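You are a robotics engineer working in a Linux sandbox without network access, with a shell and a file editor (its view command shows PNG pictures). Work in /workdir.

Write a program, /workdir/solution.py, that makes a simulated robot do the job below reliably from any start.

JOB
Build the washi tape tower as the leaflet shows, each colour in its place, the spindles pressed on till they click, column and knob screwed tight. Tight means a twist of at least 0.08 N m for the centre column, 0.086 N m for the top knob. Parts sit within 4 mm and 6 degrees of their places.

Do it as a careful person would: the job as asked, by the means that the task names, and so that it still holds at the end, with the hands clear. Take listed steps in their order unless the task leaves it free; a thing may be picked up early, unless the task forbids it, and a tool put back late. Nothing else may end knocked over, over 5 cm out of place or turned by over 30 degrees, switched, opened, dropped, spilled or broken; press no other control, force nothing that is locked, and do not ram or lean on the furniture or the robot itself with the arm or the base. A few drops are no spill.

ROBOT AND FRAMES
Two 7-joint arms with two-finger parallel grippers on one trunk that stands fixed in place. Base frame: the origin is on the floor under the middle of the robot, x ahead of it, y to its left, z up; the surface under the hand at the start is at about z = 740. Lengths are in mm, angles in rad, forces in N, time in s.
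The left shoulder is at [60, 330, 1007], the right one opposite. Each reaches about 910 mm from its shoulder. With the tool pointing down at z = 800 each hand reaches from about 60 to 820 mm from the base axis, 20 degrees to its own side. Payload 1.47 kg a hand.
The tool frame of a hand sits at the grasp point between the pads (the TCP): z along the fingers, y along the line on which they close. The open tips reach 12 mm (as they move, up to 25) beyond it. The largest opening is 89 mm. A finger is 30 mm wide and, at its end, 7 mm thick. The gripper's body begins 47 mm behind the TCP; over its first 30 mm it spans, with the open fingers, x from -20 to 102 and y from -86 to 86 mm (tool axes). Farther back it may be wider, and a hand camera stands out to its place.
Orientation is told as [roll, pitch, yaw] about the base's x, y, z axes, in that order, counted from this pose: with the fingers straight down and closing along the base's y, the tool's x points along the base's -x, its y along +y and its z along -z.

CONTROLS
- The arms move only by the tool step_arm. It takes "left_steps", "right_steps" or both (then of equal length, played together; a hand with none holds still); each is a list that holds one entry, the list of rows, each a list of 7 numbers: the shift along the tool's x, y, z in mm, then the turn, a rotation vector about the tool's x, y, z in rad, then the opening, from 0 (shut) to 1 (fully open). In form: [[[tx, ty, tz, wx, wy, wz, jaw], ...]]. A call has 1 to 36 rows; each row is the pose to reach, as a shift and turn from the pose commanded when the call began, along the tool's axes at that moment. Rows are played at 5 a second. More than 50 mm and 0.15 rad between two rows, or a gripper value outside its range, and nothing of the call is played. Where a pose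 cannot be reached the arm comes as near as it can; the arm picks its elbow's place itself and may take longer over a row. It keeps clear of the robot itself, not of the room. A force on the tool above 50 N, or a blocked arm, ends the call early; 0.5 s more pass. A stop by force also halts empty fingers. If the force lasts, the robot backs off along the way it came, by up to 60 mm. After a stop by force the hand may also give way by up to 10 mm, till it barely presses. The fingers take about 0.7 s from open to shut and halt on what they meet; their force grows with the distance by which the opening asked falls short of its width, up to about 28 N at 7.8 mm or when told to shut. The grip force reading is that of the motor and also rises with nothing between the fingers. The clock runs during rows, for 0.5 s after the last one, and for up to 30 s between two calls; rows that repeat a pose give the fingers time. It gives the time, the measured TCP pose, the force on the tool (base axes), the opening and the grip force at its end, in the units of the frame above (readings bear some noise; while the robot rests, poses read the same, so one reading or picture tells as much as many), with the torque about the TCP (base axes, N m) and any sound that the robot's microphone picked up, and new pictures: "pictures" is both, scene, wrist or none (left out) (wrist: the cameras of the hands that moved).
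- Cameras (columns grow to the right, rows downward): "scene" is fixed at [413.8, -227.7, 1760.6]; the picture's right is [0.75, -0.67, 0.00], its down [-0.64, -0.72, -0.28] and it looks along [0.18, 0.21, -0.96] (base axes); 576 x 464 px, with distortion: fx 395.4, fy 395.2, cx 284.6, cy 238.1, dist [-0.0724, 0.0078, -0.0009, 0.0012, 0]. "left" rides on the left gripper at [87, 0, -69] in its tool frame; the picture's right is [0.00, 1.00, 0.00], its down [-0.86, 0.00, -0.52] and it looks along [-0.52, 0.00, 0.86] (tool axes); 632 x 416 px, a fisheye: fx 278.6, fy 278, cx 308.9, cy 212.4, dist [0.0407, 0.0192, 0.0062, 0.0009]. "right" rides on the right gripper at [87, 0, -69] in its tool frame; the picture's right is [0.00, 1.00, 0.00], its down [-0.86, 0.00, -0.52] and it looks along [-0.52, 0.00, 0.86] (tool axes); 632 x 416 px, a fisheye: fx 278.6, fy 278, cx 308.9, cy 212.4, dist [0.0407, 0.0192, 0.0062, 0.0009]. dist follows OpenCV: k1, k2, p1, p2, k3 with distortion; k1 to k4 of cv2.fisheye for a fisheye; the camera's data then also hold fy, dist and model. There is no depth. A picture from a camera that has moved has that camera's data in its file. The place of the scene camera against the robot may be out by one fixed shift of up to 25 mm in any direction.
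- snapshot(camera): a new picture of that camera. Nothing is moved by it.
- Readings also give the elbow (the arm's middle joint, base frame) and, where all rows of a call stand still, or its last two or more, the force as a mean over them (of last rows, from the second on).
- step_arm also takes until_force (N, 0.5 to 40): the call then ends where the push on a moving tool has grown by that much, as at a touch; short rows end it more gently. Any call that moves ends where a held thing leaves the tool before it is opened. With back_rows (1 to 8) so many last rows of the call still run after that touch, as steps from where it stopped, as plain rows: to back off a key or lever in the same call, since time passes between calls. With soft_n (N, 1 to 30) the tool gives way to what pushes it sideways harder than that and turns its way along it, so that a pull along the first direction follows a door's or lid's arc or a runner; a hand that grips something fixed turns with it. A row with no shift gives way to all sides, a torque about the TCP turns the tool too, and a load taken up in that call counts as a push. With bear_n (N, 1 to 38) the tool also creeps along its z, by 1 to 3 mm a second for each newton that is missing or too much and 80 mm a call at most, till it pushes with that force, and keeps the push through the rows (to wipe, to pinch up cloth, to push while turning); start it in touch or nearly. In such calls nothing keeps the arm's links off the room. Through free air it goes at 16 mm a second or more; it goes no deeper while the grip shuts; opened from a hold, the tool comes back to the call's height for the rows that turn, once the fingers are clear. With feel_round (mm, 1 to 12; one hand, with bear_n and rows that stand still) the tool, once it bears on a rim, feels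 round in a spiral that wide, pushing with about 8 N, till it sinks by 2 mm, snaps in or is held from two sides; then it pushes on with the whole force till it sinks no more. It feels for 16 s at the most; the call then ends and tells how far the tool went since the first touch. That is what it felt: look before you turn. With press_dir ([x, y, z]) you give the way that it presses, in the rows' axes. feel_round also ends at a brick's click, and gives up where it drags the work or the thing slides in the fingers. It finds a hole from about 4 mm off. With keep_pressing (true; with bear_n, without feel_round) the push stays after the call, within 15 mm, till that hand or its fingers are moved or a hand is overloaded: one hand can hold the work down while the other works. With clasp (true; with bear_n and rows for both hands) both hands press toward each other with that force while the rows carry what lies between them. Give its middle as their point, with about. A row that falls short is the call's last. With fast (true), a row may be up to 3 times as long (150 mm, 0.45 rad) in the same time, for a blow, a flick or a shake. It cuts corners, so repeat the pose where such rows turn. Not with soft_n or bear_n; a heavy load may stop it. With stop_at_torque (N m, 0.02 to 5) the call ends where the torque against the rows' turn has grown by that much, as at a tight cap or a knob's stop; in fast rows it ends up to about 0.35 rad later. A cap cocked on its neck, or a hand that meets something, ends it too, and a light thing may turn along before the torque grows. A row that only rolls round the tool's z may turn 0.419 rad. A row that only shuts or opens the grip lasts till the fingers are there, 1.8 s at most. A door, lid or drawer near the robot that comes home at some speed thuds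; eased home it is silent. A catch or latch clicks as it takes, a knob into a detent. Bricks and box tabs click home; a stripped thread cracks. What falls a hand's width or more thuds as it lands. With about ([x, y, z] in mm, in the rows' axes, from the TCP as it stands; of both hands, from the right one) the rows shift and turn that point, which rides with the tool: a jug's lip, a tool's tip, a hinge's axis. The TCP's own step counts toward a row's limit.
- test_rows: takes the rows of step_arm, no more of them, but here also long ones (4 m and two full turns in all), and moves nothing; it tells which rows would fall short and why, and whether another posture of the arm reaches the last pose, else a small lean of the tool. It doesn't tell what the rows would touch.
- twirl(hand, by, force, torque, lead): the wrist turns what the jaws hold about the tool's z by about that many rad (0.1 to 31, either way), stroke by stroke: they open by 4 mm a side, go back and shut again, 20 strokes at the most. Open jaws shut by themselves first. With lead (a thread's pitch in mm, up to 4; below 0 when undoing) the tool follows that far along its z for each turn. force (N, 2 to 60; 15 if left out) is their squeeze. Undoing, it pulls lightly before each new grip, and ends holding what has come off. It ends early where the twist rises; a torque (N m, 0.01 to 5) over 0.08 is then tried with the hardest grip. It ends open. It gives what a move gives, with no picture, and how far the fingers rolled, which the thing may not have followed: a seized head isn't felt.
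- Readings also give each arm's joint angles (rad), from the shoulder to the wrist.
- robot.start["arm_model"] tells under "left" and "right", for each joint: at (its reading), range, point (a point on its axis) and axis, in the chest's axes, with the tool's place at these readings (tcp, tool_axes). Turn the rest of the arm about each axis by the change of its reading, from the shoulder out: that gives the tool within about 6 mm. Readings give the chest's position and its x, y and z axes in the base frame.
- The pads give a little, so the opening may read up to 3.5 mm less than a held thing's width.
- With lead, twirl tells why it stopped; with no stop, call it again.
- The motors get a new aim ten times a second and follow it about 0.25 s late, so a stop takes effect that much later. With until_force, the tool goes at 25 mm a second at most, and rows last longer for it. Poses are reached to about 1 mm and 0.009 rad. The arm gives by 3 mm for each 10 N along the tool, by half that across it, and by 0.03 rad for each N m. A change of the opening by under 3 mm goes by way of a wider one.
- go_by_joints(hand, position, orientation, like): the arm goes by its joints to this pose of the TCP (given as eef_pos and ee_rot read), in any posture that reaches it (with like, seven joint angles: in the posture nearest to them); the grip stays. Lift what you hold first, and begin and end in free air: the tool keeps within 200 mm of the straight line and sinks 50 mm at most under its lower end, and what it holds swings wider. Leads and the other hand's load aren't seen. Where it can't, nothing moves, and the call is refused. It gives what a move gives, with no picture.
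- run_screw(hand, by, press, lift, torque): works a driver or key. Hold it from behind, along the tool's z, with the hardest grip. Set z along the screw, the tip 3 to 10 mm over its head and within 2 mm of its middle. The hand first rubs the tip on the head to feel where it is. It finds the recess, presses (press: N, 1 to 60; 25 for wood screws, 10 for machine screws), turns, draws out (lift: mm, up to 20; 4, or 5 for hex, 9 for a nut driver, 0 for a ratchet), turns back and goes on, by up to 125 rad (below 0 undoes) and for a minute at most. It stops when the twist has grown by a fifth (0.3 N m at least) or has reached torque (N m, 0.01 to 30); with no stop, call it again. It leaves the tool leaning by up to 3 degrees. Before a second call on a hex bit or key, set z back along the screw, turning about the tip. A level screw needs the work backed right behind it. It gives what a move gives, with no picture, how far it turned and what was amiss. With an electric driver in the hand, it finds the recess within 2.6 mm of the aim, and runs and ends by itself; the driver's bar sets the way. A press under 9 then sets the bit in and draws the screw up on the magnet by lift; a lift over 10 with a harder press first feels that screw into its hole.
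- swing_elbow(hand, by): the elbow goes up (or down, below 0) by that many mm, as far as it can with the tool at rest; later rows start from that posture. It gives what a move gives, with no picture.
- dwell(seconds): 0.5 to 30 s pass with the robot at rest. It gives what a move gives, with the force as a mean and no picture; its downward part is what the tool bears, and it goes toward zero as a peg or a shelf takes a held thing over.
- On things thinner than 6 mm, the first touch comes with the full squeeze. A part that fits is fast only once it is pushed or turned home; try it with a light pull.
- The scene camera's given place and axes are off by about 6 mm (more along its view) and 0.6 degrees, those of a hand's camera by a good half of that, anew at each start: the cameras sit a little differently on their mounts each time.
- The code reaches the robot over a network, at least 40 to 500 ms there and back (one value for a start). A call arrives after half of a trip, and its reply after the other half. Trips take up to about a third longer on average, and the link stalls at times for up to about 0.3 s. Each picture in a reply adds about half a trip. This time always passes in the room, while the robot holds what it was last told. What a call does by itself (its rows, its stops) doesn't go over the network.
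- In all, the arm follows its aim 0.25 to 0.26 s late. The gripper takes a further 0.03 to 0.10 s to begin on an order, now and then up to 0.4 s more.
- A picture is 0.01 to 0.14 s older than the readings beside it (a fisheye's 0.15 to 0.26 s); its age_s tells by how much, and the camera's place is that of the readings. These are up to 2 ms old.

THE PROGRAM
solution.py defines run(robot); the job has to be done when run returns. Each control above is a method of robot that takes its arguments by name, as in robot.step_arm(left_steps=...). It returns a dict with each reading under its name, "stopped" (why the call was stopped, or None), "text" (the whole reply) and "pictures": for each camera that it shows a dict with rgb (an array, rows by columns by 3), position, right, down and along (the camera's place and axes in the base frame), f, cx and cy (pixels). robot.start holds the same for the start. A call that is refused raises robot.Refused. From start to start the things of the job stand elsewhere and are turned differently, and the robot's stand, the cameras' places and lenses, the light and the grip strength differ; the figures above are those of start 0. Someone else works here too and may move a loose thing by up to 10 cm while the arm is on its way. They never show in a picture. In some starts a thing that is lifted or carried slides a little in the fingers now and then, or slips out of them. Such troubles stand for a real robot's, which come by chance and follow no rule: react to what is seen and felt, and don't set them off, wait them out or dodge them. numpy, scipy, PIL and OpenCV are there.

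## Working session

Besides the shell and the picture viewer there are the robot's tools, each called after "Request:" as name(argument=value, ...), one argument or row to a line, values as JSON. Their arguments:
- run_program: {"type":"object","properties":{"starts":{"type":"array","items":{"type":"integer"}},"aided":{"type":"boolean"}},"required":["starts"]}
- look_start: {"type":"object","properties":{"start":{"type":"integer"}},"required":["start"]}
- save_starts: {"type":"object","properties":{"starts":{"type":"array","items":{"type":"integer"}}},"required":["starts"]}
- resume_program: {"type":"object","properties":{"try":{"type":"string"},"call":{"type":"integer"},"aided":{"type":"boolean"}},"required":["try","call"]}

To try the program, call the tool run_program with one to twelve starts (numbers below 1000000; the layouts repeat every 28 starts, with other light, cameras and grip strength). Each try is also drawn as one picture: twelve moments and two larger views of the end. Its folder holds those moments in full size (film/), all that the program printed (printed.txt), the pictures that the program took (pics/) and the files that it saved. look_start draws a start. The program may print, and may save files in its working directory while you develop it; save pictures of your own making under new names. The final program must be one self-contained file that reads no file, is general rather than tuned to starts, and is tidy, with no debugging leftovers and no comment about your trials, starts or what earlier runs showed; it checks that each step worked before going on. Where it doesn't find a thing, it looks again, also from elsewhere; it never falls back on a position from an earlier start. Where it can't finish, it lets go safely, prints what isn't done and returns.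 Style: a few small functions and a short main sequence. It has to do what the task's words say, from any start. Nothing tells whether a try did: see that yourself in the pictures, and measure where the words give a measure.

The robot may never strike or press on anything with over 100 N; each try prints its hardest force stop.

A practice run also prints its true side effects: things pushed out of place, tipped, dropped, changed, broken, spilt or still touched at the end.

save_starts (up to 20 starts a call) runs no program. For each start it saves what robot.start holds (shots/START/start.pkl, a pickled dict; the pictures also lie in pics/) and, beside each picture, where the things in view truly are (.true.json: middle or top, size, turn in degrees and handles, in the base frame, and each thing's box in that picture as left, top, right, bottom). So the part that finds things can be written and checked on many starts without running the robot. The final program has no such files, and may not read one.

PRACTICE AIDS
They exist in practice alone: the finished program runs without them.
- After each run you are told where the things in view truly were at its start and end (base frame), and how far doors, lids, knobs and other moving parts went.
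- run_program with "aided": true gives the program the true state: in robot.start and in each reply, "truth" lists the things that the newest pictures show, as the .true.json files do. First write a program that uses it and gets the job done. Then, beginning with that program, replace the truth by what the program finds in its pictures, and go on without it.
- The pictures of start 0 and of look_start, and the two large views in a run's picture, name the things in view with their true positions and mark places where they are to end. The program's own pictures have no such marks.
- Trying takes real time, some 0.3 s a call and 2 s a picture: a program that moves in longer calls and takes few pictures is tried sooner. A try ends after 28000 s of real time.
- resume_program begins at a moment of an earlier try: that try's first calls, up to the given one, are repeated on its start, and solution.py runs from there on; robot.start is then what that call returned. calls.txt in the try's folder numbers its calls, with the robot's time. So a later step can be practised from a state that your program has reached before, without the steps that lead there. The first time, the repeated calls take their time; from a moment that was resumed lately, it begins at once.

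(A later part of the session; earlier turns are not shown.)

Request:
run_program(
  starts=[12,23,13,14,15,16,17,18,19,20,22,24],
  aided=true,
)

```text
start 12: the program ran to its end; ended at 953 s after 327 calls; force stops 0; side effects: none; picture: runs/022_start12/film.png
truly, at the start (base frame, mm): tower base middle [650.0, 98.0, 767.0], turned 93.0 degrees; new washi roll middle [666.0, 267.0, 756.0], turned -24.0 degrees; new washi roll middle [701.0, 441.0, 747.0], turned -70.0 degrees; new washi roll middle [492.0, 414.0, 747.0], turned 100.0 degrees; new washi roll middle [744.0, 363.0, 755.0], turned -159.0 degrees; new washi roll middle [371.0, 193.0, 747.0], turned -24.0 degrees; new washi roll middle [510.0, 341.0, 756.0], turned -43.0 degrees; new washi roll middle [431.0, -78.0, 747.0], turned -163.0 degrees; new washi roll middle [519.0, 149.0, 756.0], turned -61.0 degrees; new washi roll middle [411.0, 87.0, 747.0], turned -138.0 degrees; three-armed crown middle [685.0, -144.0, 753.0], turned -90.0 degrees; brass collar middle [694.0, -49.0, 753.0], turned -10.0 degrees; centre column middle [779.0, -179.0, 790.0], turned 48.0 degrees; tape spindle middle [570.0, -105.0, 782.0], turned 176.0 degrees; tape spindle middle [735.0, -231.0, 782.0], turned -162.0 degrees; tape spindle middle [499.0, 49.0, 782.0], turned 140.0 degrees
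truly, at the end (base frame, mm): tower base middle [649.0, 99.0, 767.0], turned 93.0 degrees; new washi roll middle [627.0, 54.0, 780.0], turned 15.0 degrees; new washi roll middle [627.0, 54.0, 795.0], turned -64.0 degrees; new washi roll middle [627.0, 54.0, 810.0], turned 107.0 degrees; new washi roll middle [699.0, 101.0, 780.0], turned -177.0 degrees; new washi roll middle [699.0, 101.0, 795.0], turned -21.0 degrees; new washi roll middle [699.0, 102.0, 810.0], turned -61.0 degrees; new washi roll middle [623.0, 140.0, 780.0], turned 175.0 degrees; new washi roll middle [623.0, 140.0, 795.0], turned -55.0 degrees; new washi roll middle [623.0, 140.0, 810.0], turned -172.0 degrees; three-armed crown middle [643.0, 88.0, 833.0], turned -27.0 degrees; brass collar middle [649.0, 99.0, 842.0], turned 5.0 degrees; centre column middle [649.0, 99.0, 814.0], turned 101.0 degrees; tape spindle middle [699.0, 101.0, 806.0], turned -170.0 degrees; tape spindle middle [627.0, 54.0, 806.0], turned -133.0 degrees; tape spindle middle [622.0, 141.0, 806.0], turned 152.0 degrees
16 built; 1 setbacks

start 23: the program ran to its end; ended at 1283 s after 494 calls; force stops 0; side effects: none; picture: runs/022_start23/film.png
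truly, at the start (base frame, mm): tower base middle [632.0, -39.0, 767.0], turned -90.0 degrees; new washi roll middle [605.0, 195.0, 756.0], turned -163.0 degrees; new washi roll middle [530.0, -182.0, 756.0], turned -144.0 degrees; new washi roll middle [709.0, 311.0, 747.0], turned -28.0 degrees; new washi roll middle [800.0, 214.0, 752.0], turned -179.0 degrees; new washi roll middle [322.0, 167.0, 747.0], turned 23.0 degrees; new washi roll middle [566.0, 282.0, 747.0], turned -99.0 degrees; new washi roll middle [393.0, 92.0, 747.0], turned 74.0 degrees; new washi roll middle [505.0, -280.0, 756.0], turned 120.0 degrees; new washi roll middle [510.0, -42.0, 756.0], turned -87.0 degrees; three-armed crown middle [553.0, -410.0, 744.0], turned 83.0 degrees; brass collar middle [414.0, -91.0, 744.0], turned 64.0 degrees; centre column middle [698.0, -332.0, 790.0], turned -38.0 degrees; tape spindle middle [447.0, -217.0, 774.0], turned 139.0 degrees; tape spindle middle [430.0, -38.0, 774.0], turned 144.0 degrees; tape spindle middle [419.0, -152.0, 754.0], turned 91.0 degrees
truly, at the end (base frame, mm): tower base middle [632.0, -39.0, 767.0], turned -90.0 degrees; new washi roll middle [658.0, 4.0, 780.0], turned -140.0 degrees; new washi roll middle [656.0, 4.0, 795.0], turned -127.0 degrees; new washi roll middle [655.0, 4.0, 810.0], turned -93.0 degrees; new washi roll middle [581.0, -38.0, 780.0], turned -159.0 degrees; new washi roll middle [583.0, -39.0, 795.0], turned 8.0 degrees; new washi roll middle [582.0, -39.0, 810.0], turned -146.0 degrees; new washi roll middle [657.0, -81.0, 780.0], turned -8.0 degrees; new washi roll middle [658.0, -82.0, 795.0], turned 104.0 degrees; new washi roll middle [656.0, -81.0, 810.0], turned -105.0 degrees; three-armed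 crown middle [639.0, -28.0, 833.0], turned 150.0 degrees; brass collar middle [632.0, -38.0, 842.0], turned 52.0 degrees; centre column middle [632.0, -39.0, 814.0], turned -4.0 degrees; tape spindle middle [582.0, -39.0, 806.0], turned 145.0 degrees; tape spindle middle [657.0, -82.0, 806.0], turned 71.0 degrees; tape spindle middle [657.0, 5.0, 806.0], turned -150.0 degrees
16 built; 5 setbacks

start 13: the program ran to its end; ended at 943 s after 337 calls; force stops 0; side effects: none; picture: runs/022_start13/film.png
truly, at the start (base frame, mm): tower base middle [632.0, -89.0, 767.0], turned -90.0 degrees; new washi roll middle [628.0, 60.0, 756.0], turned 78.0 degrees; new washi roll middle [740.0, 83.0, 756.0], turned -41.0 degrees; new washi roll middle [593.0, 169.0, 756.0], turned -147.0 degrees; new washi roll middle [442.0, 149.0, 752.0], turned 149.0 degrees; new washi roll middle [418.0, -157.0, 747.0], turned -53.0 degrees; new washi roll middle [870.0, 204.0, 747.0], turned -28.0 degrees; new washi roll middle [633.0, 286.0, 747.0], turned -130.0 degrees; new washi roll middle [411.0, 52.0, 747.0], turned -177.0 degrees; new washi roll middle [369.0, -16.0, 747.0], turned -111.0 degrees; three-armed crown middle [704.0, -360.0, 753.0], turned -95.0 degrees; brass collar middle [564.0, -237.0, 753.0], turned 48.0 degrees; centre column middle [598.0, -452.0, 781.0], turned -32.0 degrees; tape spindle middle [466.0, -230.0, 782.0], turned 65.0 degrees; tape spindle middle [430.0, -329.0, 774.0], turned -144.0 degrees; tape spindle middle [394.0, -244.0, 774.0], turned -129.0 degrees
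truly, at the end (base frame, mm): tower base middle [632.0, -89.0, 767.0], turned -90.0 degrees; new washi roll middle [657.0, -46.0, 780.0], turned 25.0 degrees; new washi roll middle [658.0, -47.0, 795.0], turned 1.0 degrees; new washi roll middle [658.0, -46.0, 810.0], turned 168.0 degrees; new washi roll middle [582.0, -90.0, 780.0], turned 143.0 degrees; new washi roll middle [582.0, -89.0, 795.0], turned -57.0 degrees; new washi roll middle [582.0, -90.0, 810.0], turned -33.0 degrees; new washi roll middle [657.0, -132.0, 780.0], turned -123.0 degrees; new washi roll middle [658.0, -132.0, 795.0], turned 118.0 degrees; new washi roll middle [658.0, -133.0, 810.0], turned -129.0 degrees; three-armed crown middle [620.0, -88.0, 833.0], turned -90.0 degrees; brass collar middle [631.0, -89.0, 842.0], turned 62.0 degrees; centre column middle [632.0, -89.0, 814.0], turned 2.0 degrees; tape spindle middle [657.0, -132.0, 806.0], turned 31.0 degrees; tape spindle middle [657.0, -46.0, 806.0], turned -117.0 degrees; tape spindle middle [582.0, -89.0, 806.0], turned -133.0 degrees
16 built; 0 setbacks

start 14: the program ran to its end; ended at 977 s after 363 calls; force stops 0; side effects: none; picture: runs/022_start14/film.png
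truly, at the start (base frame, mm): tower base middle [632.0, -39.0, 767.0], turned -90.0 degrees; new washi roll middle [831.0, 280.0, 747.0], turned -3.0 degrees; new washi roll middle [760.0, 78.0, 756.0], turned 138.0 degrees; new washi roll middle [525.0, 327.0, 747.0], turned -14.0 degrees; new washi roll middle [705.0, 342.0, 747.0], turned -75.0 degrees; new washi roll middle [431.0, -55.0, 747.0], turned -103.0 degrees; new washi roll middle [677.0, 121.0, 756.0], turned 89.0 degrees; new washi roll middle [558.0, 96.0, 756.0], turned 67.0 degrees; new washi roll middle [415.0, -199.0, 747.0], turned -23.0 degrees; new washi roll middle [599.0, 275.0, 752.0], turned 120.0 degrees; three-armed crown middle [685.0, -244.0, 753.0], turned -90.0 degrees; brass collar middle [358.0, 167.0, 744.0], turned 66.0 degrees; centre column middle [413.0, 123.0, 781.0], turned -8.0 degrees; tape spindle middle [585.0, -271.0, 782.0], turned 134.0 degrees; tape spindle middle [515.0, -325.0, 782.0], turned -155.0 degrees; tape spindle middle [541.0, -409.0, 774.0], turned -98.0 degrees
truly, at the end (base frame, mm): tower base middle [632.0, -39.0, 767.0], turned -90.0 degrees; new washi roll middle [657.0, 3.0, 780.0], turned -94.0 degrees; new washi roll middle [657.0, 4.0, 795.0], turned 168.0 degrees; new washi roll middle [657.0, 5.0, 810.0], turned 0.0 degrees; new washi roll middle [582.0, -40.0, 780.0], turned -113.0 degrees; new washi roll middle [583.0, -40.0, 795.0], turned -103.0 degrees; new washi roll middle [583.0, -39.0, 810.0], turned 74.0 degrees; new washi roll middle [657.0, -81.0, 780.0], turned 117.0 degrees; new washi roll middle [656.0, -81.0, 795.0], turned -54.0 degrees; new washi roll middle [656.0, -82.0, 810.0], turned 40.0 degrees; three-armed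 crown middle [619.0, -39.0, 833.0], turned -90.0 degrees; brass collar middle [632.0, -40.0, 842.0], turned 48.0 degrees; centre column middle [632.0, -39.0, 814.0], turned -7.0 degrees; tape spindle middle [657.0, -82.0, 806.0], turned 106.0 degrees; tape spindle middle [582.0, -39.0, 806.0], turned -128.0 degrees; tape spindle middle [657.0, 4.0, 806.0], turned -65.0 degrees
16 built; 2 setbacks

start 15: the program ran to its end; ended at 979 s after 356 calls; force stops 0; side effects: none; picture: runs/022_start15/film.png
truly, at the start (base frame, mm): tower base middle [611.0, -19.0, 767.0], turned -95.0 degrees; new washi roll middle [380.0, 79.0, 747.0], turned 60.0 degrees; new washi roll middle [610.0, -170.0, 756.0], turned 109.0 degrees; new washi roll middle [654.0, 317.0, 747.0], turned -170.0 degrees; new washi roll middle [695.0, 213.0, 756.0], turned 165.0 degrees; new washi roll middle [530.0, 262.0, 755.0], turned -23.0 degrees; new washi roll middle [885.0, 218.0, 747.0], turned 39.0 degrees; new washi roll middle [451.0, -155.0, 754.0], turned 0.0 degrees; new washi roll middle [478.0, -55.0, 756.0], turned -29.0 degrees; new washi roll middle [444.0, 193.0, 752.0], turned 29.0 degrees; three-armed crown middle [721.0, -271.0, 753.0], turned -113.0 degrees; brass collar middle [637.0, 125.0, 753.0], turned 21.0 degrees; centre column middle [413.0, -32.0, 781.0], turned -119.0 degrees; tape spindle middle [547.0, -198.0, 782.0], turned -6.0 degrees; tape spindle middle [410.0, -234.0, 774.0], turned 104.0 degrees; tape spindle middle [357.0, -51.0, 774.0], turned -164.0 degrees
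truly, at the end (base frame, mm): tower base middle [611.0, -18.0, 767.0], turned -95.0 degrees; new washi roll middle [639.0, 23.0, 780.0], turned 119.0 degrees; new washi roll middle [639.0, 23.0, 795.0], turned 123.0 degrees; new washi roll middle [641.0, 23.0, 810.0], turned -162.0 degrees; new washi roll middle [563.0, -14.0, 780.0], turned 147.0 degrees; new washi roll middle [562.0, -14.0, 795.0], turned -75.0 degrees; new washi roll middle [560.0, -14.0, 810.0], turned 55.0 degrees; new washi roll middle [633.0, -65.0, 780.0], turned -40.0 degrees; new washi roll middle [631.0, -64.0, 795.0], turned -20.0 degrees; new washi roll middle [633.0, -64.0, 810.0], turned 94.0 degrees; three-armed crown middle [598.0, -17.0, 833.0], turned -95.0 degrees; brass collar middle [612.0, -18.0, 842.0], turned 12.0 degrees; centre column middle [611.0, -18.0, 814.0], turned -96.0 degrees; tape spindle middle [632.0, -64.0, 806.0], turned -52.0 degrees; tape spindle middle [640.0, 22.0, 806.0], turned 116.0 degrees; tape spindle middle [561.0, -14.0, 806.0], turned -178.0 degrees
16 built; 2 setbacks

start 16: the program ran to its end; ended at 1006 s after 356 calls; force stops 0; side effects: none; picture: runs/022_start16/film.png
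truly, at the start (base frame, mm): tower base middle [632.0, -39.0, 767.0], turned -90.0 degrees; new washi roll middle [692.0, 154.0, 756.0], turned -101.0 degrees; new washi roll middle [760.0, -22.0, 756.0], turned -152.0 degrees; new washi roll middle [612.0, 226.0, 756.0], turned -20.0 degrees; new washi roll middle [730.0, 337.0, 747.0], turned -57.0 degrees; new washi roll middle [603.0, 329.0, 747.0], turned 45.0 degrees; new washi roll middle [469.0, 302.0, 747.0], turned 74.0 degrees; new washi roll middle [494.0, 87.0, 756.0], turned -142.0 degrees; new washi roll middle [505.0, -86.0, 756.0], turned 61.0 degrees; new washi roll middle [444.0, 208.0, 752.0], turned 156.0 degrees; three-armed crown middle [640.0, -330.0, 753.0], turned -85.0 degrees; brass collar middle [363.0, 79.0, 744.0], turned -92.0 degrees; centre column middle [723.0, -312.0, 790.0], turned -118.0 degrees; tape spindle middle [501.0, -285.0, 782.0], turned -114.0 degrees; tape spindle middle [438.0, -51.0, 774.0], turned -81.0 degrees; tape spindle middle [525.0, -232.0, 782.0], turned 103.0 degrees
truly, at the end (base frame, mm): tower base middle [632.0, -39.0, 767.0], turned -90.0 degrees; new washi roll middle [657.0, 5.0, 780.0], turned -63.0 degrees; new washi roll middle [657.0, 4.0, 795.0], turned 138.0 degrees; new washi roll middle [656.0, 5.0, 810.0], turned 7.0 degrees; new washi roll middle [581.0, -38.0, 780.0], turned -83.0 degrees; new washi roll middle [581.0, -39.0, 795.0], turned 14.0 degrees; new washi roll middle [581.0, -38.0, 810.0], turned 75.0 degrees; new washi roll middle [658.0, -82.0, 780.0], turned -114.0 degrees; new washi roll middle [656.0, -82.0, 795.0], turned 89.0 degrees; new washi roll middle [657.0, -81.0, 810.0], turned -113.0 degrees; three-armed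 crown middle [619.0, -38.0, 833.0], turned -90.0 degrees; brass collar middle [631.0, -39.0, 842.0], turned -81.0 degrees; centre column middle [632.0, -39.0, 814.0], turned -96.0 degrees; tape spindle middle [657.0, 5.0, 806.0], turned -87.0 degrees; tape spindle middle [657.0, -82.0, 806.0], turned -145.0 degrees; tape spindle middle [582.0, -39.0, 806.0], turned 107.0 degrees
16 built; 1 setbacks

start 17: the program ran to its end; ended at 1011 s after 359 calls; force stops 0; side effects: none; picture: runs/022_start17/film.png
truly, at the start (base frame, mm): tower base middle [603.0, 70.0, 767.0], turned 90.0 degrees; new washi roll middle [836.0, 353.0, 747.0], turned -109.0 degrees; new washi roll middle [776.0, -159.0, 756.0], turned -94.0 degrees; new washi roll middle [422.0, 41.0, 747.0], turned -16.0 degrees; new washi roll middle [655.0, 302.0, 756.0], turned 132.0 degrees; new washi roll middle [370.0, -103.0, 747.0], turned 3.0 degrees; new washi roll middle [741.0, 250.0, 756.0], turned -74.0 degrees; new washi roll middle [454.0, 162.0, 754.0], turned -157.0 degrees; new washi roll middle [598.0, 202.0, 756.0], turned 131.0 degrees; new washi roll middle [486.0, 266.0, 756.0], turned -119.0 degrees; three-armed crown middle [685.0, -194.0, 753.0], turned -90.0 degrees; brass collar middle [737.0, 179.0, 753.0], turned 174.0 degrees; centre column middle [609.0, -337.0, 781.0], turned 3.0 degrees; tape spindle middle [502.0, -256.0, 782.0], turned 94.0 degrees; tape spindle middle [583.0, -61.0, 782.0], turned 90.0 degrees; tape spindle middle [545.0, -169.0, 782.0], turned -62.0 degrees
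truly, at the end (base frame, mm): tower base middle [603.0, 70.0, 767.0], turned 90.0 degrees; new washi roll middle [578.0, 27.0, 780.0], turned -105.0 degrees; new washi roll middle [577.0, 26.0, 795.0], turned -73.0 degrees; new washi roll middle [578.0, 27.0, 810.0], turned 16.0 degrees; new washi roll middle [652.0, 71.0, 780.0], turned 107.0 degrees; new washi roll middle [652.0, 71.0, 795.0], turned 40.0 degrees; new washi roll middle [653.0, 72.0, 810.0], turned -111.0 degrees; new washi roll middle [578.0, 114.0, 780.0], turned -62.0 degrees; new washi roll middle [578.0, 114.0, 795.0], turned 119.0 degrees; new washi roll middle [577.0, 113.0, 810.0], turned -136.0 degrees; three-armed crown middle [596.0, 60.0, 833.0], turned -29.0 degrees; brass collar middle [603.0, 71.0, 842.0], turned 153.0 degrees; centre column middle [603.0, 70.0, 814.0], turned 44.0 degrees; tape spindle middle [578.0, 27.0, 806.0], turned 116.0 degrees; tape spindle middle [577.0, 114.0, 806.0], turned 149.0 degrees; tape spindle middle [653.0, 71.0, 806.0], turned -51.0 degrees
16 built; 3 setbacks

start 18: the program ran to its end; ended at 973 s after 345 calls; force stops 0; side effects: none; picture: runs/022_start18/film.png
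truly, at the start (base frame, mm): tower base middle [629.0, -96.0, 767.0], turned -90.0 degrees; new washi roll middle [703.0, 66.0, 756.0], turned -80.0 degrees; new washi roll middle [755.0, -17.0, 756.0], turned -18.0 degrees; new washi roll middle [556.0, 104.0, 756.0], turned -104.0 degrees; new washi roll middle [551.0, 173.0, 756.0], turned 92.0 degrees; new washi roll middle [586.0, 252.0, 747.0], turned 105.0 degrees; new washi roll middle [634.0, 153.0, 756.0], turned 152.0 degrees; new washi roll middle [729.0, 256.0, 747.0], turned -5.0 degrees; new washi roll middle [368.0, -150.0, 747.0], turned 149.0 degrees; new washi roll middle [366.0, 170.0, 747.0], turned -36.0 degrees; three-armed crown middle [680.0, -390.0, 753.0], turned 83.0 degrees; brass collar middle [595.0, 30.0, 753.0], turned -117.0 degrees; centre column middle [420.0, -7.0, 781.0], turned -67.0 degrees; tape spindle middle [553.0, -247.0, 782.0], turned 58.0 degrees; tape spindle middle [373.0, -222.0, 774.0], turned -33.0 degrees; tape spindle middle [508.0, -49.0, 782.0], turned -177.0 degrees
truly, at the end (base frame, mm): tower base middle [627.0, -96.0, 767.0], turned -89.0 degrees; new washi roll middle [651.0, -54.0, 780.0], turned -125.0 degrees; new washi roll middle [652.0, -53.0, 795.0], turned -72.0 degrees; new washi roll middle [652.0, -53.0, 810.0], turned -20.0 degrees; new washi roll middle [578.0, -97.0, 780.0], turned 74.0 degrees; new washi roll middle [579.0, -97.0, 795.0], turned 77.0 degrees; new washi roll middle [577.0, -97.0, 810.0], turned 122.0 degrees; new washi roll middle [652.0, -140.0, 780.0], turned -117.0 degrees; new washi roll middle [652.0, -140.0, 795.0], turned 98.0 degrees; new washi roll middle [652.0, -139.0, 810.0], turned -48.0 degrees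; three-armed crown middle [633.0, -85.0, 833.0], turned 151.0 degrees; brass collar middle [627.0, -97.0, 842.0], turned -110.0 degrees; centre column middle [627.0, -96.0, 814.0], turned -124.0 degrees; tape spindle middle [577.0, -97.0, 806.0], turned 75.0 degrees; tape spindle middle [651.0, -53.0, 806.0], turned -22.0 degrees; tape spindle middle [652.0, -139.0, 806.0], turned 123.0 degrees
16 built; 1 setbacks

start 19: the program ran to its end; ended at 931 s after 334 calls; force stops 0; side effects: none; picture: runs/022_start19/film.png
truly, at the start (base frame, mm): tower base middle [626.0, 44.0, 767.0], turned -85.0 degrees; new washi roll middle [559.0, 195.0, 756.0], turned -24.0 degrees; new washi roll middle [485.0, 430.0, 747.0], turned -45.0 degrees; new washi roll middle [446.0, 343.0, 753.0], turned -67.0 degrees; new washi roll middle [755.0, 181.0, 756.0], turned -35.0 degrees; new washi roll middle [463.0, 173.0, 756.0], turned -69.0 degrees; new washi roll middle [687.0, 256.0, 756.0], turned -115.0 degrees; new washi roll middle [471.0, 10.0, 756.0], turned -165.0 degrees; new washi roll middle [465.0, 244.0, 756.0], turned 63.0 degrees; new washi roll middle [648.0, 364.0, 754.0], turned 99.0 degrees; three-armed crown middle [596.0, -151.0, 753.0], turned 172.0 degrees; brass collar middle [639.0, 180.0, 753.0], turned -105.0 degrees; centre column middle [773.0, 32.0, 790.0], turned -38.0 degrees; tape spindle middle [409.0, 38.0, 774.0], turned -161.0 degrees; tape spindle middle [409.0, -44.0, 774.0], turned -165.0 degrees; tape spindle middle [339.0, -114.0, 774.0], turned -4.0 degrees
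truly, at the end (base frame, mm): tower base middle [626.0, 43.0, 767.0], turned -85.0 degrees; new washi roll middle [648.0, 88.0, 780.0], turned -78.0 degrees; new washi roll middle [648.0, 88.0, 795.0], turned -34.0 degrees; new washi roll middle [648.0, 88.0, 810.0], turned -126.0 degrees; new washi roll middle [575.0, 38.0, 780.0], turned -41.0 degrees; new washi roll middle [576.0, 39.0, 795.0], turned -83.0 degrees; new washi roll middle [576.0, 39.0, 810.0], turned -130.0 degrees; new washi roll middle [654.0, 2.0, 780.0], turned 142.0 degrees; new washi roll middle [654.0, 2.0, 795.0], turned 36.0 degrees; new washi roll middle [654.0, 2.0, 810.0], turned 65.0 degrees; three-armed crown middle [630.0, 55.0, 833.0], turned 155.0 degrees; brass collar middle [625.0, 44.0, 842.0], turned -124.0 degrees; centre column middle [626.0, 43.0, 814.0], turned -51.0 degrees; tape spindle middle [654.0, 2.0, 806.0], turned -155.0 degrees; tape spindle middle [576.0, 39.0, 806.0], turned -145.0 degrees; tape spindle middle [647.0, 89.0, 806.0], turned -128.0 degrees
16 built; 0 setbacks

start 20: the program ran to its end; ended at 998 s after 357 calls; force stops 0; side effects: none; picture: runs/022_start20/film.png
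truly, at the start (base frame, mm): tower base middle [682.0, -89.0, 767.0], turned -90.0 degrees; new washi roll middle [587.0, 109.0, 756.0], turned 21.0 degrees; new washi roll middle [718.0, 36.0, 756.0], turned 0.0 degrees; new washi roll middle [621.0, 217.0, 754.0], turned -124.0 degrees; new washi roll middle [766.0, 275.0, 747.0], turned -12.0 degrees; new washi roll middle [495.0, 272.0, 747.0], turned 158.0 degrees; new washi roll middle [815.0, 96.0, 756.0], turned 1.0 degrees; new washi roll middle [695.0, 190.0, 756.0], turned 161.0 degrees; new washi roll middle [420.0, -127.0, 747.0], turned -25.0 degrees; new washi roll middle [361.0, 60.0, 747.0], turned 23.0 degrees; three-armed crown middle [700.0, -369.0, 753.0], turned 167.0 degrees; brass collar middle [470.0, 53.0, 744.0], turned 79.0 degrees; centre column middle [804.0, -78.0, 790.0], turned 158.0 degrees; tape spindle middle [466.0, -295.0, 774.0], turned 100.0 degrees; tape spindle middle [581.0, -464.0, 774.0], turned -16.0 degrees; tape spindle middle [570.0, -193.0, 782.0], turned -100.0 degrees
truly, at the end (base frame, mm): tower base middle [682.0, -90.0, 767.0], turned -90.0 degrees; new washi roll middle [708.0, -47.0, 780.0], turned 13.0 degrees; new washi roll middle [708.0, -48.0, 795.0], turned -8.0 degrees; new washi roll middle [707.0, -46.0, 810.0], turned 161.0 degrees; new washi roll middle [632.0, -89.0, 780.0], turned -50.0 degrees; new washi roll middle [631.0, -89.0, 795.0], turned 135.0 degrees; new washi roll middle [633.0, -89.0, 810.0], turned -8.0 degrees; new washi roll middle [708.0, -134.0, 780.0], turned -165.0 degrees; new washi roll middle [708.0, -133.0, 795.0], turned -74.0 degrees; new washi roll middle [707.0, -133.0, 810.0], turned -4.0 degrees; three-armed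 crown middle [688.0, -80.0, 833.0], turned 150.0 degrees; centre column middle [682.0, -90.0, 814.0], turned 167.0 degrees; tape spindle middle [632.0, -90.0, 806.0], turned 119.0 degrees; tape spindle middle [707.0, -47.0, 806.0], turned 20.0 degrees; tape spindle middle [707.0, -134.0, 806.0], turned -100.0 degrees; top knob middle [682.0, -90.0, 859.0], turned -164.0 degrees
16 built; 1 setbacks

start 22: the program ran to its end; ended at 1052 s after 380 calls; force stops 0; side effects: none; picture: runs/022_start22/film.png
truly, at the start (base frame, mm): tower base middle [632.0, -89.0, 767.0], turned -90.0 degrees; new washi roll middle [412.0, -103.0, 747.0], turned -149.0 degrees; new washi roll middle [580.0, 159.0, 756.0], turned -85.0 degrees; new washi roll middle [645.0, 181.0, 756.0], turned -111.0 degrees; new washi roll middle [766.0, 15.0, 756.0], turned -157.0 degrees; new washi roll middle [537.0, 46.0, 756.0], turned 128.0 degrees; new washi roll middle [732.0, 153.0, 756.0], turned -15.0 degrees; new washi roll middle [608.0, 271.0, 747.0], turned -55.0 degrees; new washi roll middle [375.0, 14.0, 747.0], turned 73.0 degrees; new washi roll middle [519.0, 273.0, 747.0], turned -10.0 degrees; three-armed crown middle [718.0, -329.0, 753.0], turned 96.0 degrees; brass collar middle [568.0, -211.0, 753.0], turned -101.0 degrees; centre column middle [705.0, 32.0, 790.0], turned 71.0 degrees; tape spindle middle [494.0, -367.0, 782.0], turned 162.0 degrees; tape spindle middle [507.0, -320.0, 782.0], turned -8.0 degrees; tape spindle middle [596.0, -438.0, 774.0], turned -130.0 degrees
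truly, at the end (base frame, mm): tower base middle [632.0, -89.0, 767.0], turned -90.0 degrees; new washi roll middle [656.0, -47.0, 780.0], turned -157.0 degrees; new washi roll middle [657.0, -47.0, 795.0], turned -122.0 degrees; new washi roll middle [657.0, -47.0, 810.0], turned -155.0 degrees; new washi roll middle [582.0, -90.0, 780.0], turned -161.0 degrees; new washi roll middle [582.0, -90.0, 795.0], turned 114.0 degrees; new washi roll middle [581.0, -90.0, 810.0], turned -39.0 degrees; new washi roll middle [657.0, -134.0, 780.0], turned -31.0 degrees; new washi roll middle [659.0, -133.0, 795.0], turned 14.0 degrees; new washi roll middle [658.0, -133.0, 810.0], turned -35.0 degrees; three-armed crown middle [619.0, -90.0, 833.0], turned -89.0 degrees; brass collar middle [632.0, -89.0, 842.0], turned -84.0 degrees; centre column middle [632.0, -89.0, 814.0], turned 75.0 degrees; tape spindle middle [582.0, -90.0, 806.0], turned -164.0 degrees; tape spindle middle [657.0, -133.0, 806.0], turned 40.0 degrees; tape spindle middle [657.0, -46.0, 806.0], turned -93.0 degrees
16 built; 2 setbacks

start 24: the program ran to its end; ended at 1010 s after 316 calls; force stops 0; side effects: none; picture: runs/022_start24/film.png
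truly, at the start (base frame, mm): tower base middle [682.0, 61.0, 767.0], turned -90.0 degrees; new washi roll middle [637.0, 375.0, 752.0], turned -85.0 degrees; new washi roll middle [817.0, 157.0, 756.0], turned -82.0 degrees; new washi roll middle [517.0, 375.0, 752.0], turned 63.0 degrees; new washi roll middle [847.0, 411.0, 747.0], turned -86.0 degrees; new washi roll middle [616.0, 223.0, 756.0], turned -118.0 degrees; new washi roll middle [757.0, 179.0, 756.0], turned 180.0 degrees; new washi roll middle [517.0, 265.0, 756.0], turned 164.0 degrees; new washi roll middle [542.0, -118.0, 756.0], turned -49.0 degrees; new washi roll middle [736.0, 429.0, 747.0], turned 66.0 degrees; three-armed crown middle [755.0, -307.0, 744.0], turned 62.0 degrees; brass collar middle [538.0, 147.0, 753.0], turned 169.0 degrees; centre column middle [794.0, 74.0, 790.0], turned 166.0 degrees; tape spindle middle [660.0, -61.0, 782.0], turned 112.0 degrees; tape spindle middle [613.0, -151.0, 782.0], turned 0.0 degrees; tape spindle middle [465.0, 52.0, 774.0], turned 126.0 degrees
truly, at the end (base frame, mm): tower base middle [682.0, 61.0, 767.0], turned -90.0 degrees; new washi roll middle [707.0, 105.0, 780.0], turned -119.0 degrees; new washi roll middle [707.0, 104.0, 795.0], turned -161.0 degrees; new washi roll middle [707.0, 105.0, 810.0], turned 34.0 degrees; new washi roll middle [632.0, 61.0, 780.0], turned -116.0 degrees; new washi roll middle [633.0, 60.0, 795.0], turned -134.0 degrees; new washi roll middle [632.0, 61.0, 810.0], turned 170.0 degrees; new washi roll middle [707.0, 17.0, 780.0], turned 138.0 degrees; new washi roll middle [708.0, 18.0, 795.0], turned -38.0 degrees; new washi roll middle [707.0, 19.0, 810.0], turned 26.0 degrees; three-armed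 crown middle [688.0, 50.0, 833.0], turned 30.0 degrees; brass collar middle [681.0, 61.0, 842.0], turned 166.0 degrees; centre column middle [682.0, 61.0, 814.0], turned 179.0 degrees; tape spindle middle [707.0, 18.0, 806.0], turned 121.0 degrees; tape spindle middle [707.0, 104.0, 806.0], turned 75.0 degrees; tape spindle middle [632.0, 61.0, 806.0], turned 135.0 degrees
16 built; 2 setbacks
```

```bash
cd /workdir
python rep.py 022 | cut -c1-190
```

```text
== 022_start12 #327 t953 pick 0.53@v51 seat 0.44@v32 tower 0.53@d[ lows 36 picks 19 twirl [19, 0, 19, 16, 3]
     415 #300 !! Trying again: the fingers did not get hold of the knob.
== 022_start13 #337 t943 pick 0.54@v16 seat 0.39@v33 tower 0.55@d[0.3 lows 40 picks 16 twirl [19, 0, 18, 16, 4]
== 022_start14 #363 t977 pick 0.53@v44 seat 0.35@v46 tower 0.54@d[-0.3 lows 37 picks 18 twirl [19, 0, 19, 16, 4]
     145 #110 !! Trying again: the purple roll has shifted in the fingers.
     406 #297 !! Trying again: the fingers did not get hold of the collar.
== 022_start15 #356 t979 pick 0.25@v22 seat 0.38@v46 tower 0.51@d[0.2 lows 34 picks 18 twirl [19, 0, 19, 16, 4]
     129 #99 !! Trying again: the purple roll is not where it was.
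     380 #283 !! Trying again: the fingers did not get hold of the crown.
== 022_start16 #356 t1006 pick 0.51@v49 seat 0.45@v42 tower 0.56@d[-0.1 lows 36 picks 17 twirl [18, 0, 20, 16, 2]
     405 #301 !! Trying again: the fingers did not get hold of the collar.
== 022_start17 #359 t1011 pick 0.37@v22 seat 0.43@v56 tower 0.49@d[0.3 lows 35 picks 19 twirl [19, 0, 19, 16, 2]
     128 #97 !! Trying again: the purple roll is not in the fingers as it should be.
     142 #107 !! Trying again: the purple roll is not in the fingers as it should be.
     163 #122 !! Trying again: the purple roll is not where it was.
== 022_start18 #345 t973 pick 0.54@v54 seat 0.24@v32 tower 0.50@d[0.1 lows 38 picks 17 twirl [19, 1, 18, 16, 4]
     223 #167 !! Trying again: the red roll is not to be seen on its seat.
     236 #178 found 2 of 3 v33 orange roll[755. -17.]q0.66t0 collar[595.  30.]q0.67t0
== 022_start19 #334 t931 pick 0.53@v14 seat 0.40@v44 tower 0.54@d[-0.2 lows 36 picks 18 twirl [18, 0, 19, 16, 4]
== 022_start20 #357 t998 pick 0.55@v14 seat 0.40@v35 tower 0.54@d[ lows 37 picks 18 twirl [19, 0, 18, 16, 4]
     439 #326 !! Trying again: the fingers did not get hold of the knob.
== 022_start22 #380 t1052 pick 0.46@v51 seat 0.34@v32 tower 0.37@d[-0.7 lows 42 picks 18 twirl [19, 0, 19, 16, 3]
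     409 #304 !! Trying again: the crown does not go on.
     472 #348 !! Trying again: the fingers did not get hold of the knob.
== 022_start23 #494 t1283 pick 0.21@v85 seat 0.44@v34 tower 0.55@d[-0.1 lows 40 picks 25 twirl [18, 21, 16, 1]
     409 #308 !! Trying again: the right hand did not get across.
     483 #363 !! Trying again: the fingers did not get hold of the knob.
     505 #380 !! Trying again: the knob has swung in the fingers.
     525 #395 !! Trying again: the knob is not where it was.
     535 #404 found 0 of 1 v74
     556 #418 !! Trying again: the knob is not where it was.
     567 #428 found 0 of 1 v86
== 022_start24 #316 t1009 pick 0.50@v54 seat 0.45@v47 tower 0.53@d[-0.1 lows 34 picks 17 twirl [18, 1, 18, 16, 4]
     6 #5 SHORT [14.6 14.6 -2.8] [0.002 0.054 0.103] slack240
     7 #5 !! Looking again: the left hand did not get across.
     9 #6 SHORT [  6.7 -13.9   2.4] [ 0.001 -0.05  -0.105] slack292
     10 #6 !! Looking again: the left hand did not get across.
```

```bash
cd /workdir && echo S24; sed -n 1,14p runs/022_start24/trace.txt | cut -c1-330; echo S17; sed -n 112,185p runs/022_start17/trace.txt | grep -v '^      #' | cut -c1-200; echo S23; sed -n 400,412p runs/022_start23/trace.txt | cut -c1-260; sed -n 470,620p runs/022_start23/trace.txt | grep -v '^      #' | cut -c1-200; echo S18; sed -n 205,238p runs/022_start18/trace.txt | grep -v '^      #' | cut -c1-200; echo S22;  sed -n 370,440p runs/022_start22/trace.txt | grep -v '^      #' | cut -c1-200; echo S14; sed -n 130,160p runs/022_start14/trace.txt | grep -v '^      #' | cut -c1-200; echo S15;  sed -n 122,150p runs/022_start15/trace.txt | grep -v '^      #' | cut -c1-200
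```

```text
S24
      #1 t4 l go_by_joints  [400.9, 369.5, 1033.4] w 88.8 F [-0.1, -0.1, 0.2] j [-0.1 -0.5 -0.   2.3 -0.   1.3  0. ]
      #2 t6 l 7  [480.2, 340.4, 1000.7] w 88.8 F [0.7, -0.8, 0.1] j [-0.1 -0.4  0.   2.4  0.   0.9 -0. ]
      #3 t9 l 9  [689.4, 330.6, 979.7] w 88.8 F [-0.4, 0.8, -0.8] j [-0.   0.2  0.   1.9 -0.   0.5  0. ]
      #4 t12 l 10  [660.3, 89.2, 980.1] w 88.8 F [0.0, -1.0, 0.3] j [ 0.2  0.3  0.2  1.9 -0.1  0.5  0.1]
      #5 t15 l 9  [494.6, 104.6, 997.2] w 83.7 F [38.4, 6.2, -9.7] j [ 0.2 -0.1  0.3  2.1  0.   0.9  0. ]
   SHORT [14.6 14.6 -2.8] [0.002 0.054 0.103] slack240
!! Looking again: the left hand did not get across.
      #6 t19 l 13  [486.7, 298.6, 1002.4] w 88.6 F [-0.5, -0.1, -0.3] j [-0.  -0.4  0.1  2.4  0.1  0.8  0.4]
   SHORT [  6.7 -13.9   2.4] [ 0.001 -0.05  -0.105] slack292
!! Looking again: the left hand did not get across.
      #7 t21 l go_by_joints  [486.7, 298.2, 1002.6] w 88.6 F [0.0, 0.3, -0.2] j [ 0.5 -0.4 -0.4  2.4 -0.2  0.8 -0.4]
      #8 t23 l 6  [479.8, 367.5, 999.9] w 88.6 F [-0.1, -0.4, 0.9] j [ 0.4 -0.4 -0.4  2.4 -0.2  0.9 -0.4]
      #9 t25 l go_by_joints  [479.9, 367.4, 999.8] w 88.6 F [-0.2, -0.1, 0.2] j [ 0.2 -0.4 -0.3  2.4 -0.1  0.9 -0.4]
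      #10 t27 l 9  [689.5, 356.8, 979.4] w 88.6 F [-0.2, 0.9, -0.3] j [ 0.2  0.2 -0.3  1.9  0.1  0.5 -0.6]
S17
   low #86 spindle [-0.2 -0.   4.1] F3 
   low #87 spindle [-0.3 -0.1 -0.6] F12 
STEP purple roll #89 cpu42
 pick #92 v22 purple roll l [454. 163. 753.] q0.37 d0.8 err[-0.2  0.5 -0.9] tilt25/19 lean0
  load #97 v23 purple roll w44.8 su0.27/0.29/0.32 d[0. 0. 0.] r0.0 err[-0.5 -0.1 -1.3] tilt0/43
!! Trying again: the purple roll is not in the fingers as it should be.
  tower su0.73 d[-0.1  0.1] r0.0 err[-0.3  0.3 -0.1] tilt0/0
 found 1 of 1 v24 pink roll[598. 202.]q0.52t0
  load #107 v27 purple roll w44.8 su0.28/0.33/0.34 d[0. 0. 0.] r0.0 err[-0.6  0.3 -1.7] tilt0/43
!! Trying again: the purple roll is not in the fingers as it should be.
  tower su0.73 d[ 0.1 -0.1] r-0.0 err[-0.2  0.2 -0.1] tilt0/0
 found 1 of 1 v28 pink roll[598. 202.]q0.51t0
  load #117 v31 purple roll w44.8 su0.23/0.28/0.31 d[0. 0. 0.] r0.0 err[ 0.3 -0.4 -1.6] tilt0/43
   low #119 purple roll [ -38.4 -233.8  -13. ] F2.5 stop
 pick #122 v32 purple roll l [ 541. -119.  756.] q0.09 d1.0 err[-10.2   1.6   0.5] tilt0/0 lean0
!! Trying again: the purple roll is not where it was.
 found 1 of 1 v33 purple roll[ 551. -121.]q0.62t0
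 pick #134 v36 purple roll r [ 551. -122.  756.] q0.60 d0.6 err[-0.1 -0.5  0.5] tilt0/0 lean0
  load #140 v37 purple roll w42.7 su0.67/0.69/0.71 d[-0.3  0.1 -0. ] r-0.1 err[-0.5 -0.6 -0.9] tilt0/0
  tower su0.68 d[-0.5  0.3] r0.2 err[-0.7  0.5 -0.2] tilt0/0
S23
      #301 t734 l 11  [352.1, 370.3, 990.3] w 52.1 F [-0.3, 0.1, 0.0] j [ 0.2 -0.7 -0.2  2.5 -0.2  1.3  0.1]
      #302 t736 r go_by_joints  [350.2, -368.4, 992.0] w 51.6 F [0.1, 0.8, 0.1] j [-0.1 -0.6  0.   2.5  0.   1.2  1.1]
      #303 t738 r 9  [526.6, -382.3, 894.5] w 44.4 F [-0.5, 0.4, -1.0] j [-0.1  0.1  0.   2.2 -0.   0.9  1.1]
 pick #303 v53 crown r [ 540. -409.  745.] q0.48 d0.2 err[-0.3 -0.2  0.7] tilt0/0 lean0
      #304 t743 r 3 uf [530.2, -381.7, 796.9] w 44.4 F [-0.1, -0.7, -0.4] j [-0.1  0.3  0.   2.2  0.   0.6  1.1]
      #305 t745 r 1 uf [529.6, -381.7, 767.7] w 44.4 F [0.3, 0.3, -1.2] j [-0.1  0.3  0.   2.2 -0.   0.6  1.1]
      #306 t746 r 1  [529.7, -381.5, 767.8] w 26.2 F [0.4, 0.0, 0.3] j [-0.1  0.3  0.   2.2 -0.   0.6  1.1]
      #307 t747 r 3  [530.4, -381.3, 897.0] w 26.2 F [0.0, 0.4, -1.1] j [-0.1  0.1  0.   2.1 -0.   0.9  1.1]
      #308 t750 r 14  [601.0, -38.9, 901.3] w 0.0 F [-0.3, -0.7, -0.2] j [ 0.3  0.6  0.3  1.5 -0.2  1.1  0.6] stopped in row 12 (right hand): the held thing left the tool; the commanded pose is now the measured one
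!! Trying again: the right hand did not get across.
      #309 t751 r 1  [601.2, -39.4, 901.6] w 0.0 F [-0.2, 0.0, 0.2] j [ 0.3  0.6  0.3  1.5 -0.2  1.1  0.6]
      #310 t752 r 1  [601.2, -39.4, 901.6] w 8.0 F [0.7, -0.4, -0.3] j [ 0.3  0.6  0.3  1.5 -0.2  1.1  0.6]
      #311 t753 r 1  [601.2, -39.4, 901.6] w 8.0 F [0.1, 0.9, 0.5] j [ 0.3  0.6  0.3  1.5 -0.2  1.1  0.6]
   low #355 collar [-0.8 -1.  -0.5] F4 
  seat #358 v62 collar r [633. -38. 843.] q0.55 d1.3 err[0.6 0.3 0.8] tilt0/0 lean0
STEP knob #358 cpu62
 pick #359 v63 knob r [ 793. -111.  755.] q0.39 d0.8  lean35
!! Trying again: the fingers did not get hold of the knob.
  tower su0.68 d[ 0.1 -0.1] r0.1 err[ 0.   0.1 -0.1] tilt0/0
 found 1 of 1 v64 knob[ 797. -105.]q0.45t31
 pick #374 v67 knob r [ 797. -105.  752.] q0.37 d0.2  lean20
  load #380 v68 knob w29.0 su0.22/0.39/0.58 d[ 0.6 -0.  -1. ] r-15.8 
!! Trying again: the knob has swung in the fingers.
 found 0 of 0 v69
  load #390 v72 knob w29.0 su0.62/0.63/0.67 d[ 0.1 -0.  -0. ] r0.0 
   low #392 knob [ 232.1  -39.4 -107.1] F2.5 stop
 pick #395 v73 knob r [400.   2. 753.] q0.25 d1.8  lean1
!! Trying again: the knob is not where it was.
 found 0 of 1 v74
  seat #404 v74 knob r [632. -39. 860.] q0.00 d0.0  lean11
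  seat #404 v75 knob r [630. -39. 860.] q0.07 d2.0  lean11
  seat #404 v76 knob r [632. -38. 860.] q0.01 d0.6  lean11
  tower su0.64 d[-0.1  0.1] r0.2 err[-0.1  0.2 -0.1] tilt0/0
 found 1 of 1 v77 knob[402.   2.]q0.37t146
 pick #418 v85 knob r [401.   3. 759.] q0.21 d1.2  lean11
!! Trying again: the knob is not where it was.
 found 0 of 1 v86
  seat #428 v86 knob l [631. -40. 860.] q0.06 d1.0  lean11
  seat #428 v87 knob l [632. -39. 860.] q0.00 d0.0  lean11
  seat #428 v88 knob l [633. -39. 860.] q0.00 d0.9  lean11
  tower su0.64 d[-0.1 -0.3] r-0.0 err[-0.2 -0.1 -0.1] tilt0/0
 found 1 of 1 v89 knob[399.   1.]q0.51t90
 pick #444 v97 knob r [399.   2. 755.] q0.47 d0.7  lean1
  load #451 v98 knob w28.9 su0.68/0.67/0.75 d[ 0.1 -0.1 -0. ] r0.1 
   low #453 knob [262.5 -30.  -92.2] F2.5 stop
 pick #457 v99 knob r [360.  -1. 754.] q0.60 d0.9  lean47
  load #465 v100 knob w29.9 su0.92/0.93/0.94 d[ 0.5 -0.  -0. ] r0.0 
   low #468 knob [ 251.1  -38.1 -106.6] F2.5 stop
S18
  load #160 v31 red roll w43.2 su0.73/0.74/0.75 d[-0.4  0.  -0. ] r-0.0 err[-0.5 -0.8  0.4] tilt0/0
  tower su0.77 d[0.2 0.6] r-0.4 err[ 0.3  0.1 -0.1] tilt0/0
   low #163 red roll [ 1.2  0.3 45.2] F3 
   low #164 red roll [ 1.7  1.  -0.4] F4 stop
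  seat #167 v32 red roll l [652. -53. 780.] q0.24 d0.5 err[ 1.9 -0.   0.4] tilt0/0 lean0
!! Trying again: the red roll is not to be seen on its seat.
  tower su0.70 d[-0.4 -0.6] r0.4 err[-0.1 -0.5 -0.1] tilt0/0
 found 2 of 3 v33 orange roll[755. -17.]q0.66t0 collar[595.  30.]q0.67t0
  seat #178 v33 red roll r [650. -53. 780.] q0.51 d1.1 err[ 0.4 -0.3  0.4] tilt0/0 lean12
STEP pink roll #178 cpu51
S22
 pick #275 v51 crown r [ 705. -331.  754.] q0.46 d0.5 err[-0.5 -0.8  0.7] tilt0/0 lean0
  load #282 v52 crown w26.0 su0.87/0.91/0.91 d[ 0.2  0.1 -0.1] r-0.1 err[ 1.1 -0.1 -0.5] tilt0/0
  tower su0.55 d[ 0.8 -0.3] r0.1 err[ 0.6 -0.6  0. ] tilt0/0
   low #288 crown [-1.6 -1.5 26.3] F3 stop
   low #293 crown [ 1.  -0.1 18.3] F3 
   low #295 crown [ 1.   0.2 11. ] F3 stop
   low #298 crown [ 0.7  0.1 10. ] F3 stop
   low #300 crown [ 0.7  0.1 12.1] F3 stop
   low #302 crown [ 1.1 -0.1 10.1] F3 stop
   low #304 crown [ 1.  -0.4 10.6] F3 stop
!! Trying again: the crown does not go on.
  tower su0.37 d[-0.7  0.2] r0.0 err[-0.2 -0.4  0. ] tilt0/0
 found 1 of 1 v53 collar[ 568. -211.]q0.72t0
  load #313 v56 crown w26.0 su0.83/0.86/0.86 d[ 0.  -0.  -0.1] r-0.1 err[-0.3  1.2 -0.5] tilt0/0
  tower su0.54 d[0.  0.4] r-0.0 err[-0.1  0.1  0. ] tilt0/0
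   low #317 crown [ 0.6  0.8 20.7] F3 
   low #322 crown [-0.5 -0.5  8.1] F3 stop
   low #323 crown [-0.2 -0.5  6. ] F6 
   low #324 crown [ 0.2  0.5 -0.6] F4 
S14
   low #100 spindle [ 0.3 -0.3 -0.5] F12 
STEP purple roll #102 cpu43
 pick #104 v22 purple roll r [558.  96. 756.] q0.63 d0.6 err[-0.3  0.1  0.5] tilt0/0 lean0
  load #110 v23 purple roll w43.6 su0.67/0.70/0.72 d[-0.4 -0.1 -0.1] r-0.1 err[-1.1  0.4 -0.7] tilt0/1
  tower su0.70 d[0.5 0.4] r0.1 err[0.1 0.1 0.2] tilt0/0
!! Trying again: the purple roll has shifted in the fingers.
  tower su0.73 d[-0.3 -0. ] r-0.0 err[-0.2  0.1  0.2] tilt0/0
 found 1 of 1 v24 knob[ 779. -157.]q0.58t0
  load #118 v27 purple roll w43.6 su0.67/0.69/0.68 d[-0. -0. -0.] r-0.1 err[-0.1 -1.2 -0.8] tilt0/1
  tower su0.83 d[-0.3 -0.3] r0.0 err[-0.5 -0.2  0.2] tilt0/0
S15
   low #95 spindle [-0.1 -0.3 -0.4] F12 
STEP purple roll #97 cpu43
 pick #99 v22 purple roll r [ 451. -155.  753.] q0.25 d0.3 err[ 0.1  0.5 -1. ] tilt22/17 lean22
!! Trying again: the purple roll is not where it was.
 found 3 of 3 v23 purple roll[ 451. -155.]q0.59t17 pink roll[478. -55.]q0.60t0 knob[ 499. -222.]q0.59t0
 pick #111 v26 purple roll r [ 451. -155.  752.] q0.66 d0.7 err[ 0.3 -0.  -1.7] tilt18/17 lean6
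```

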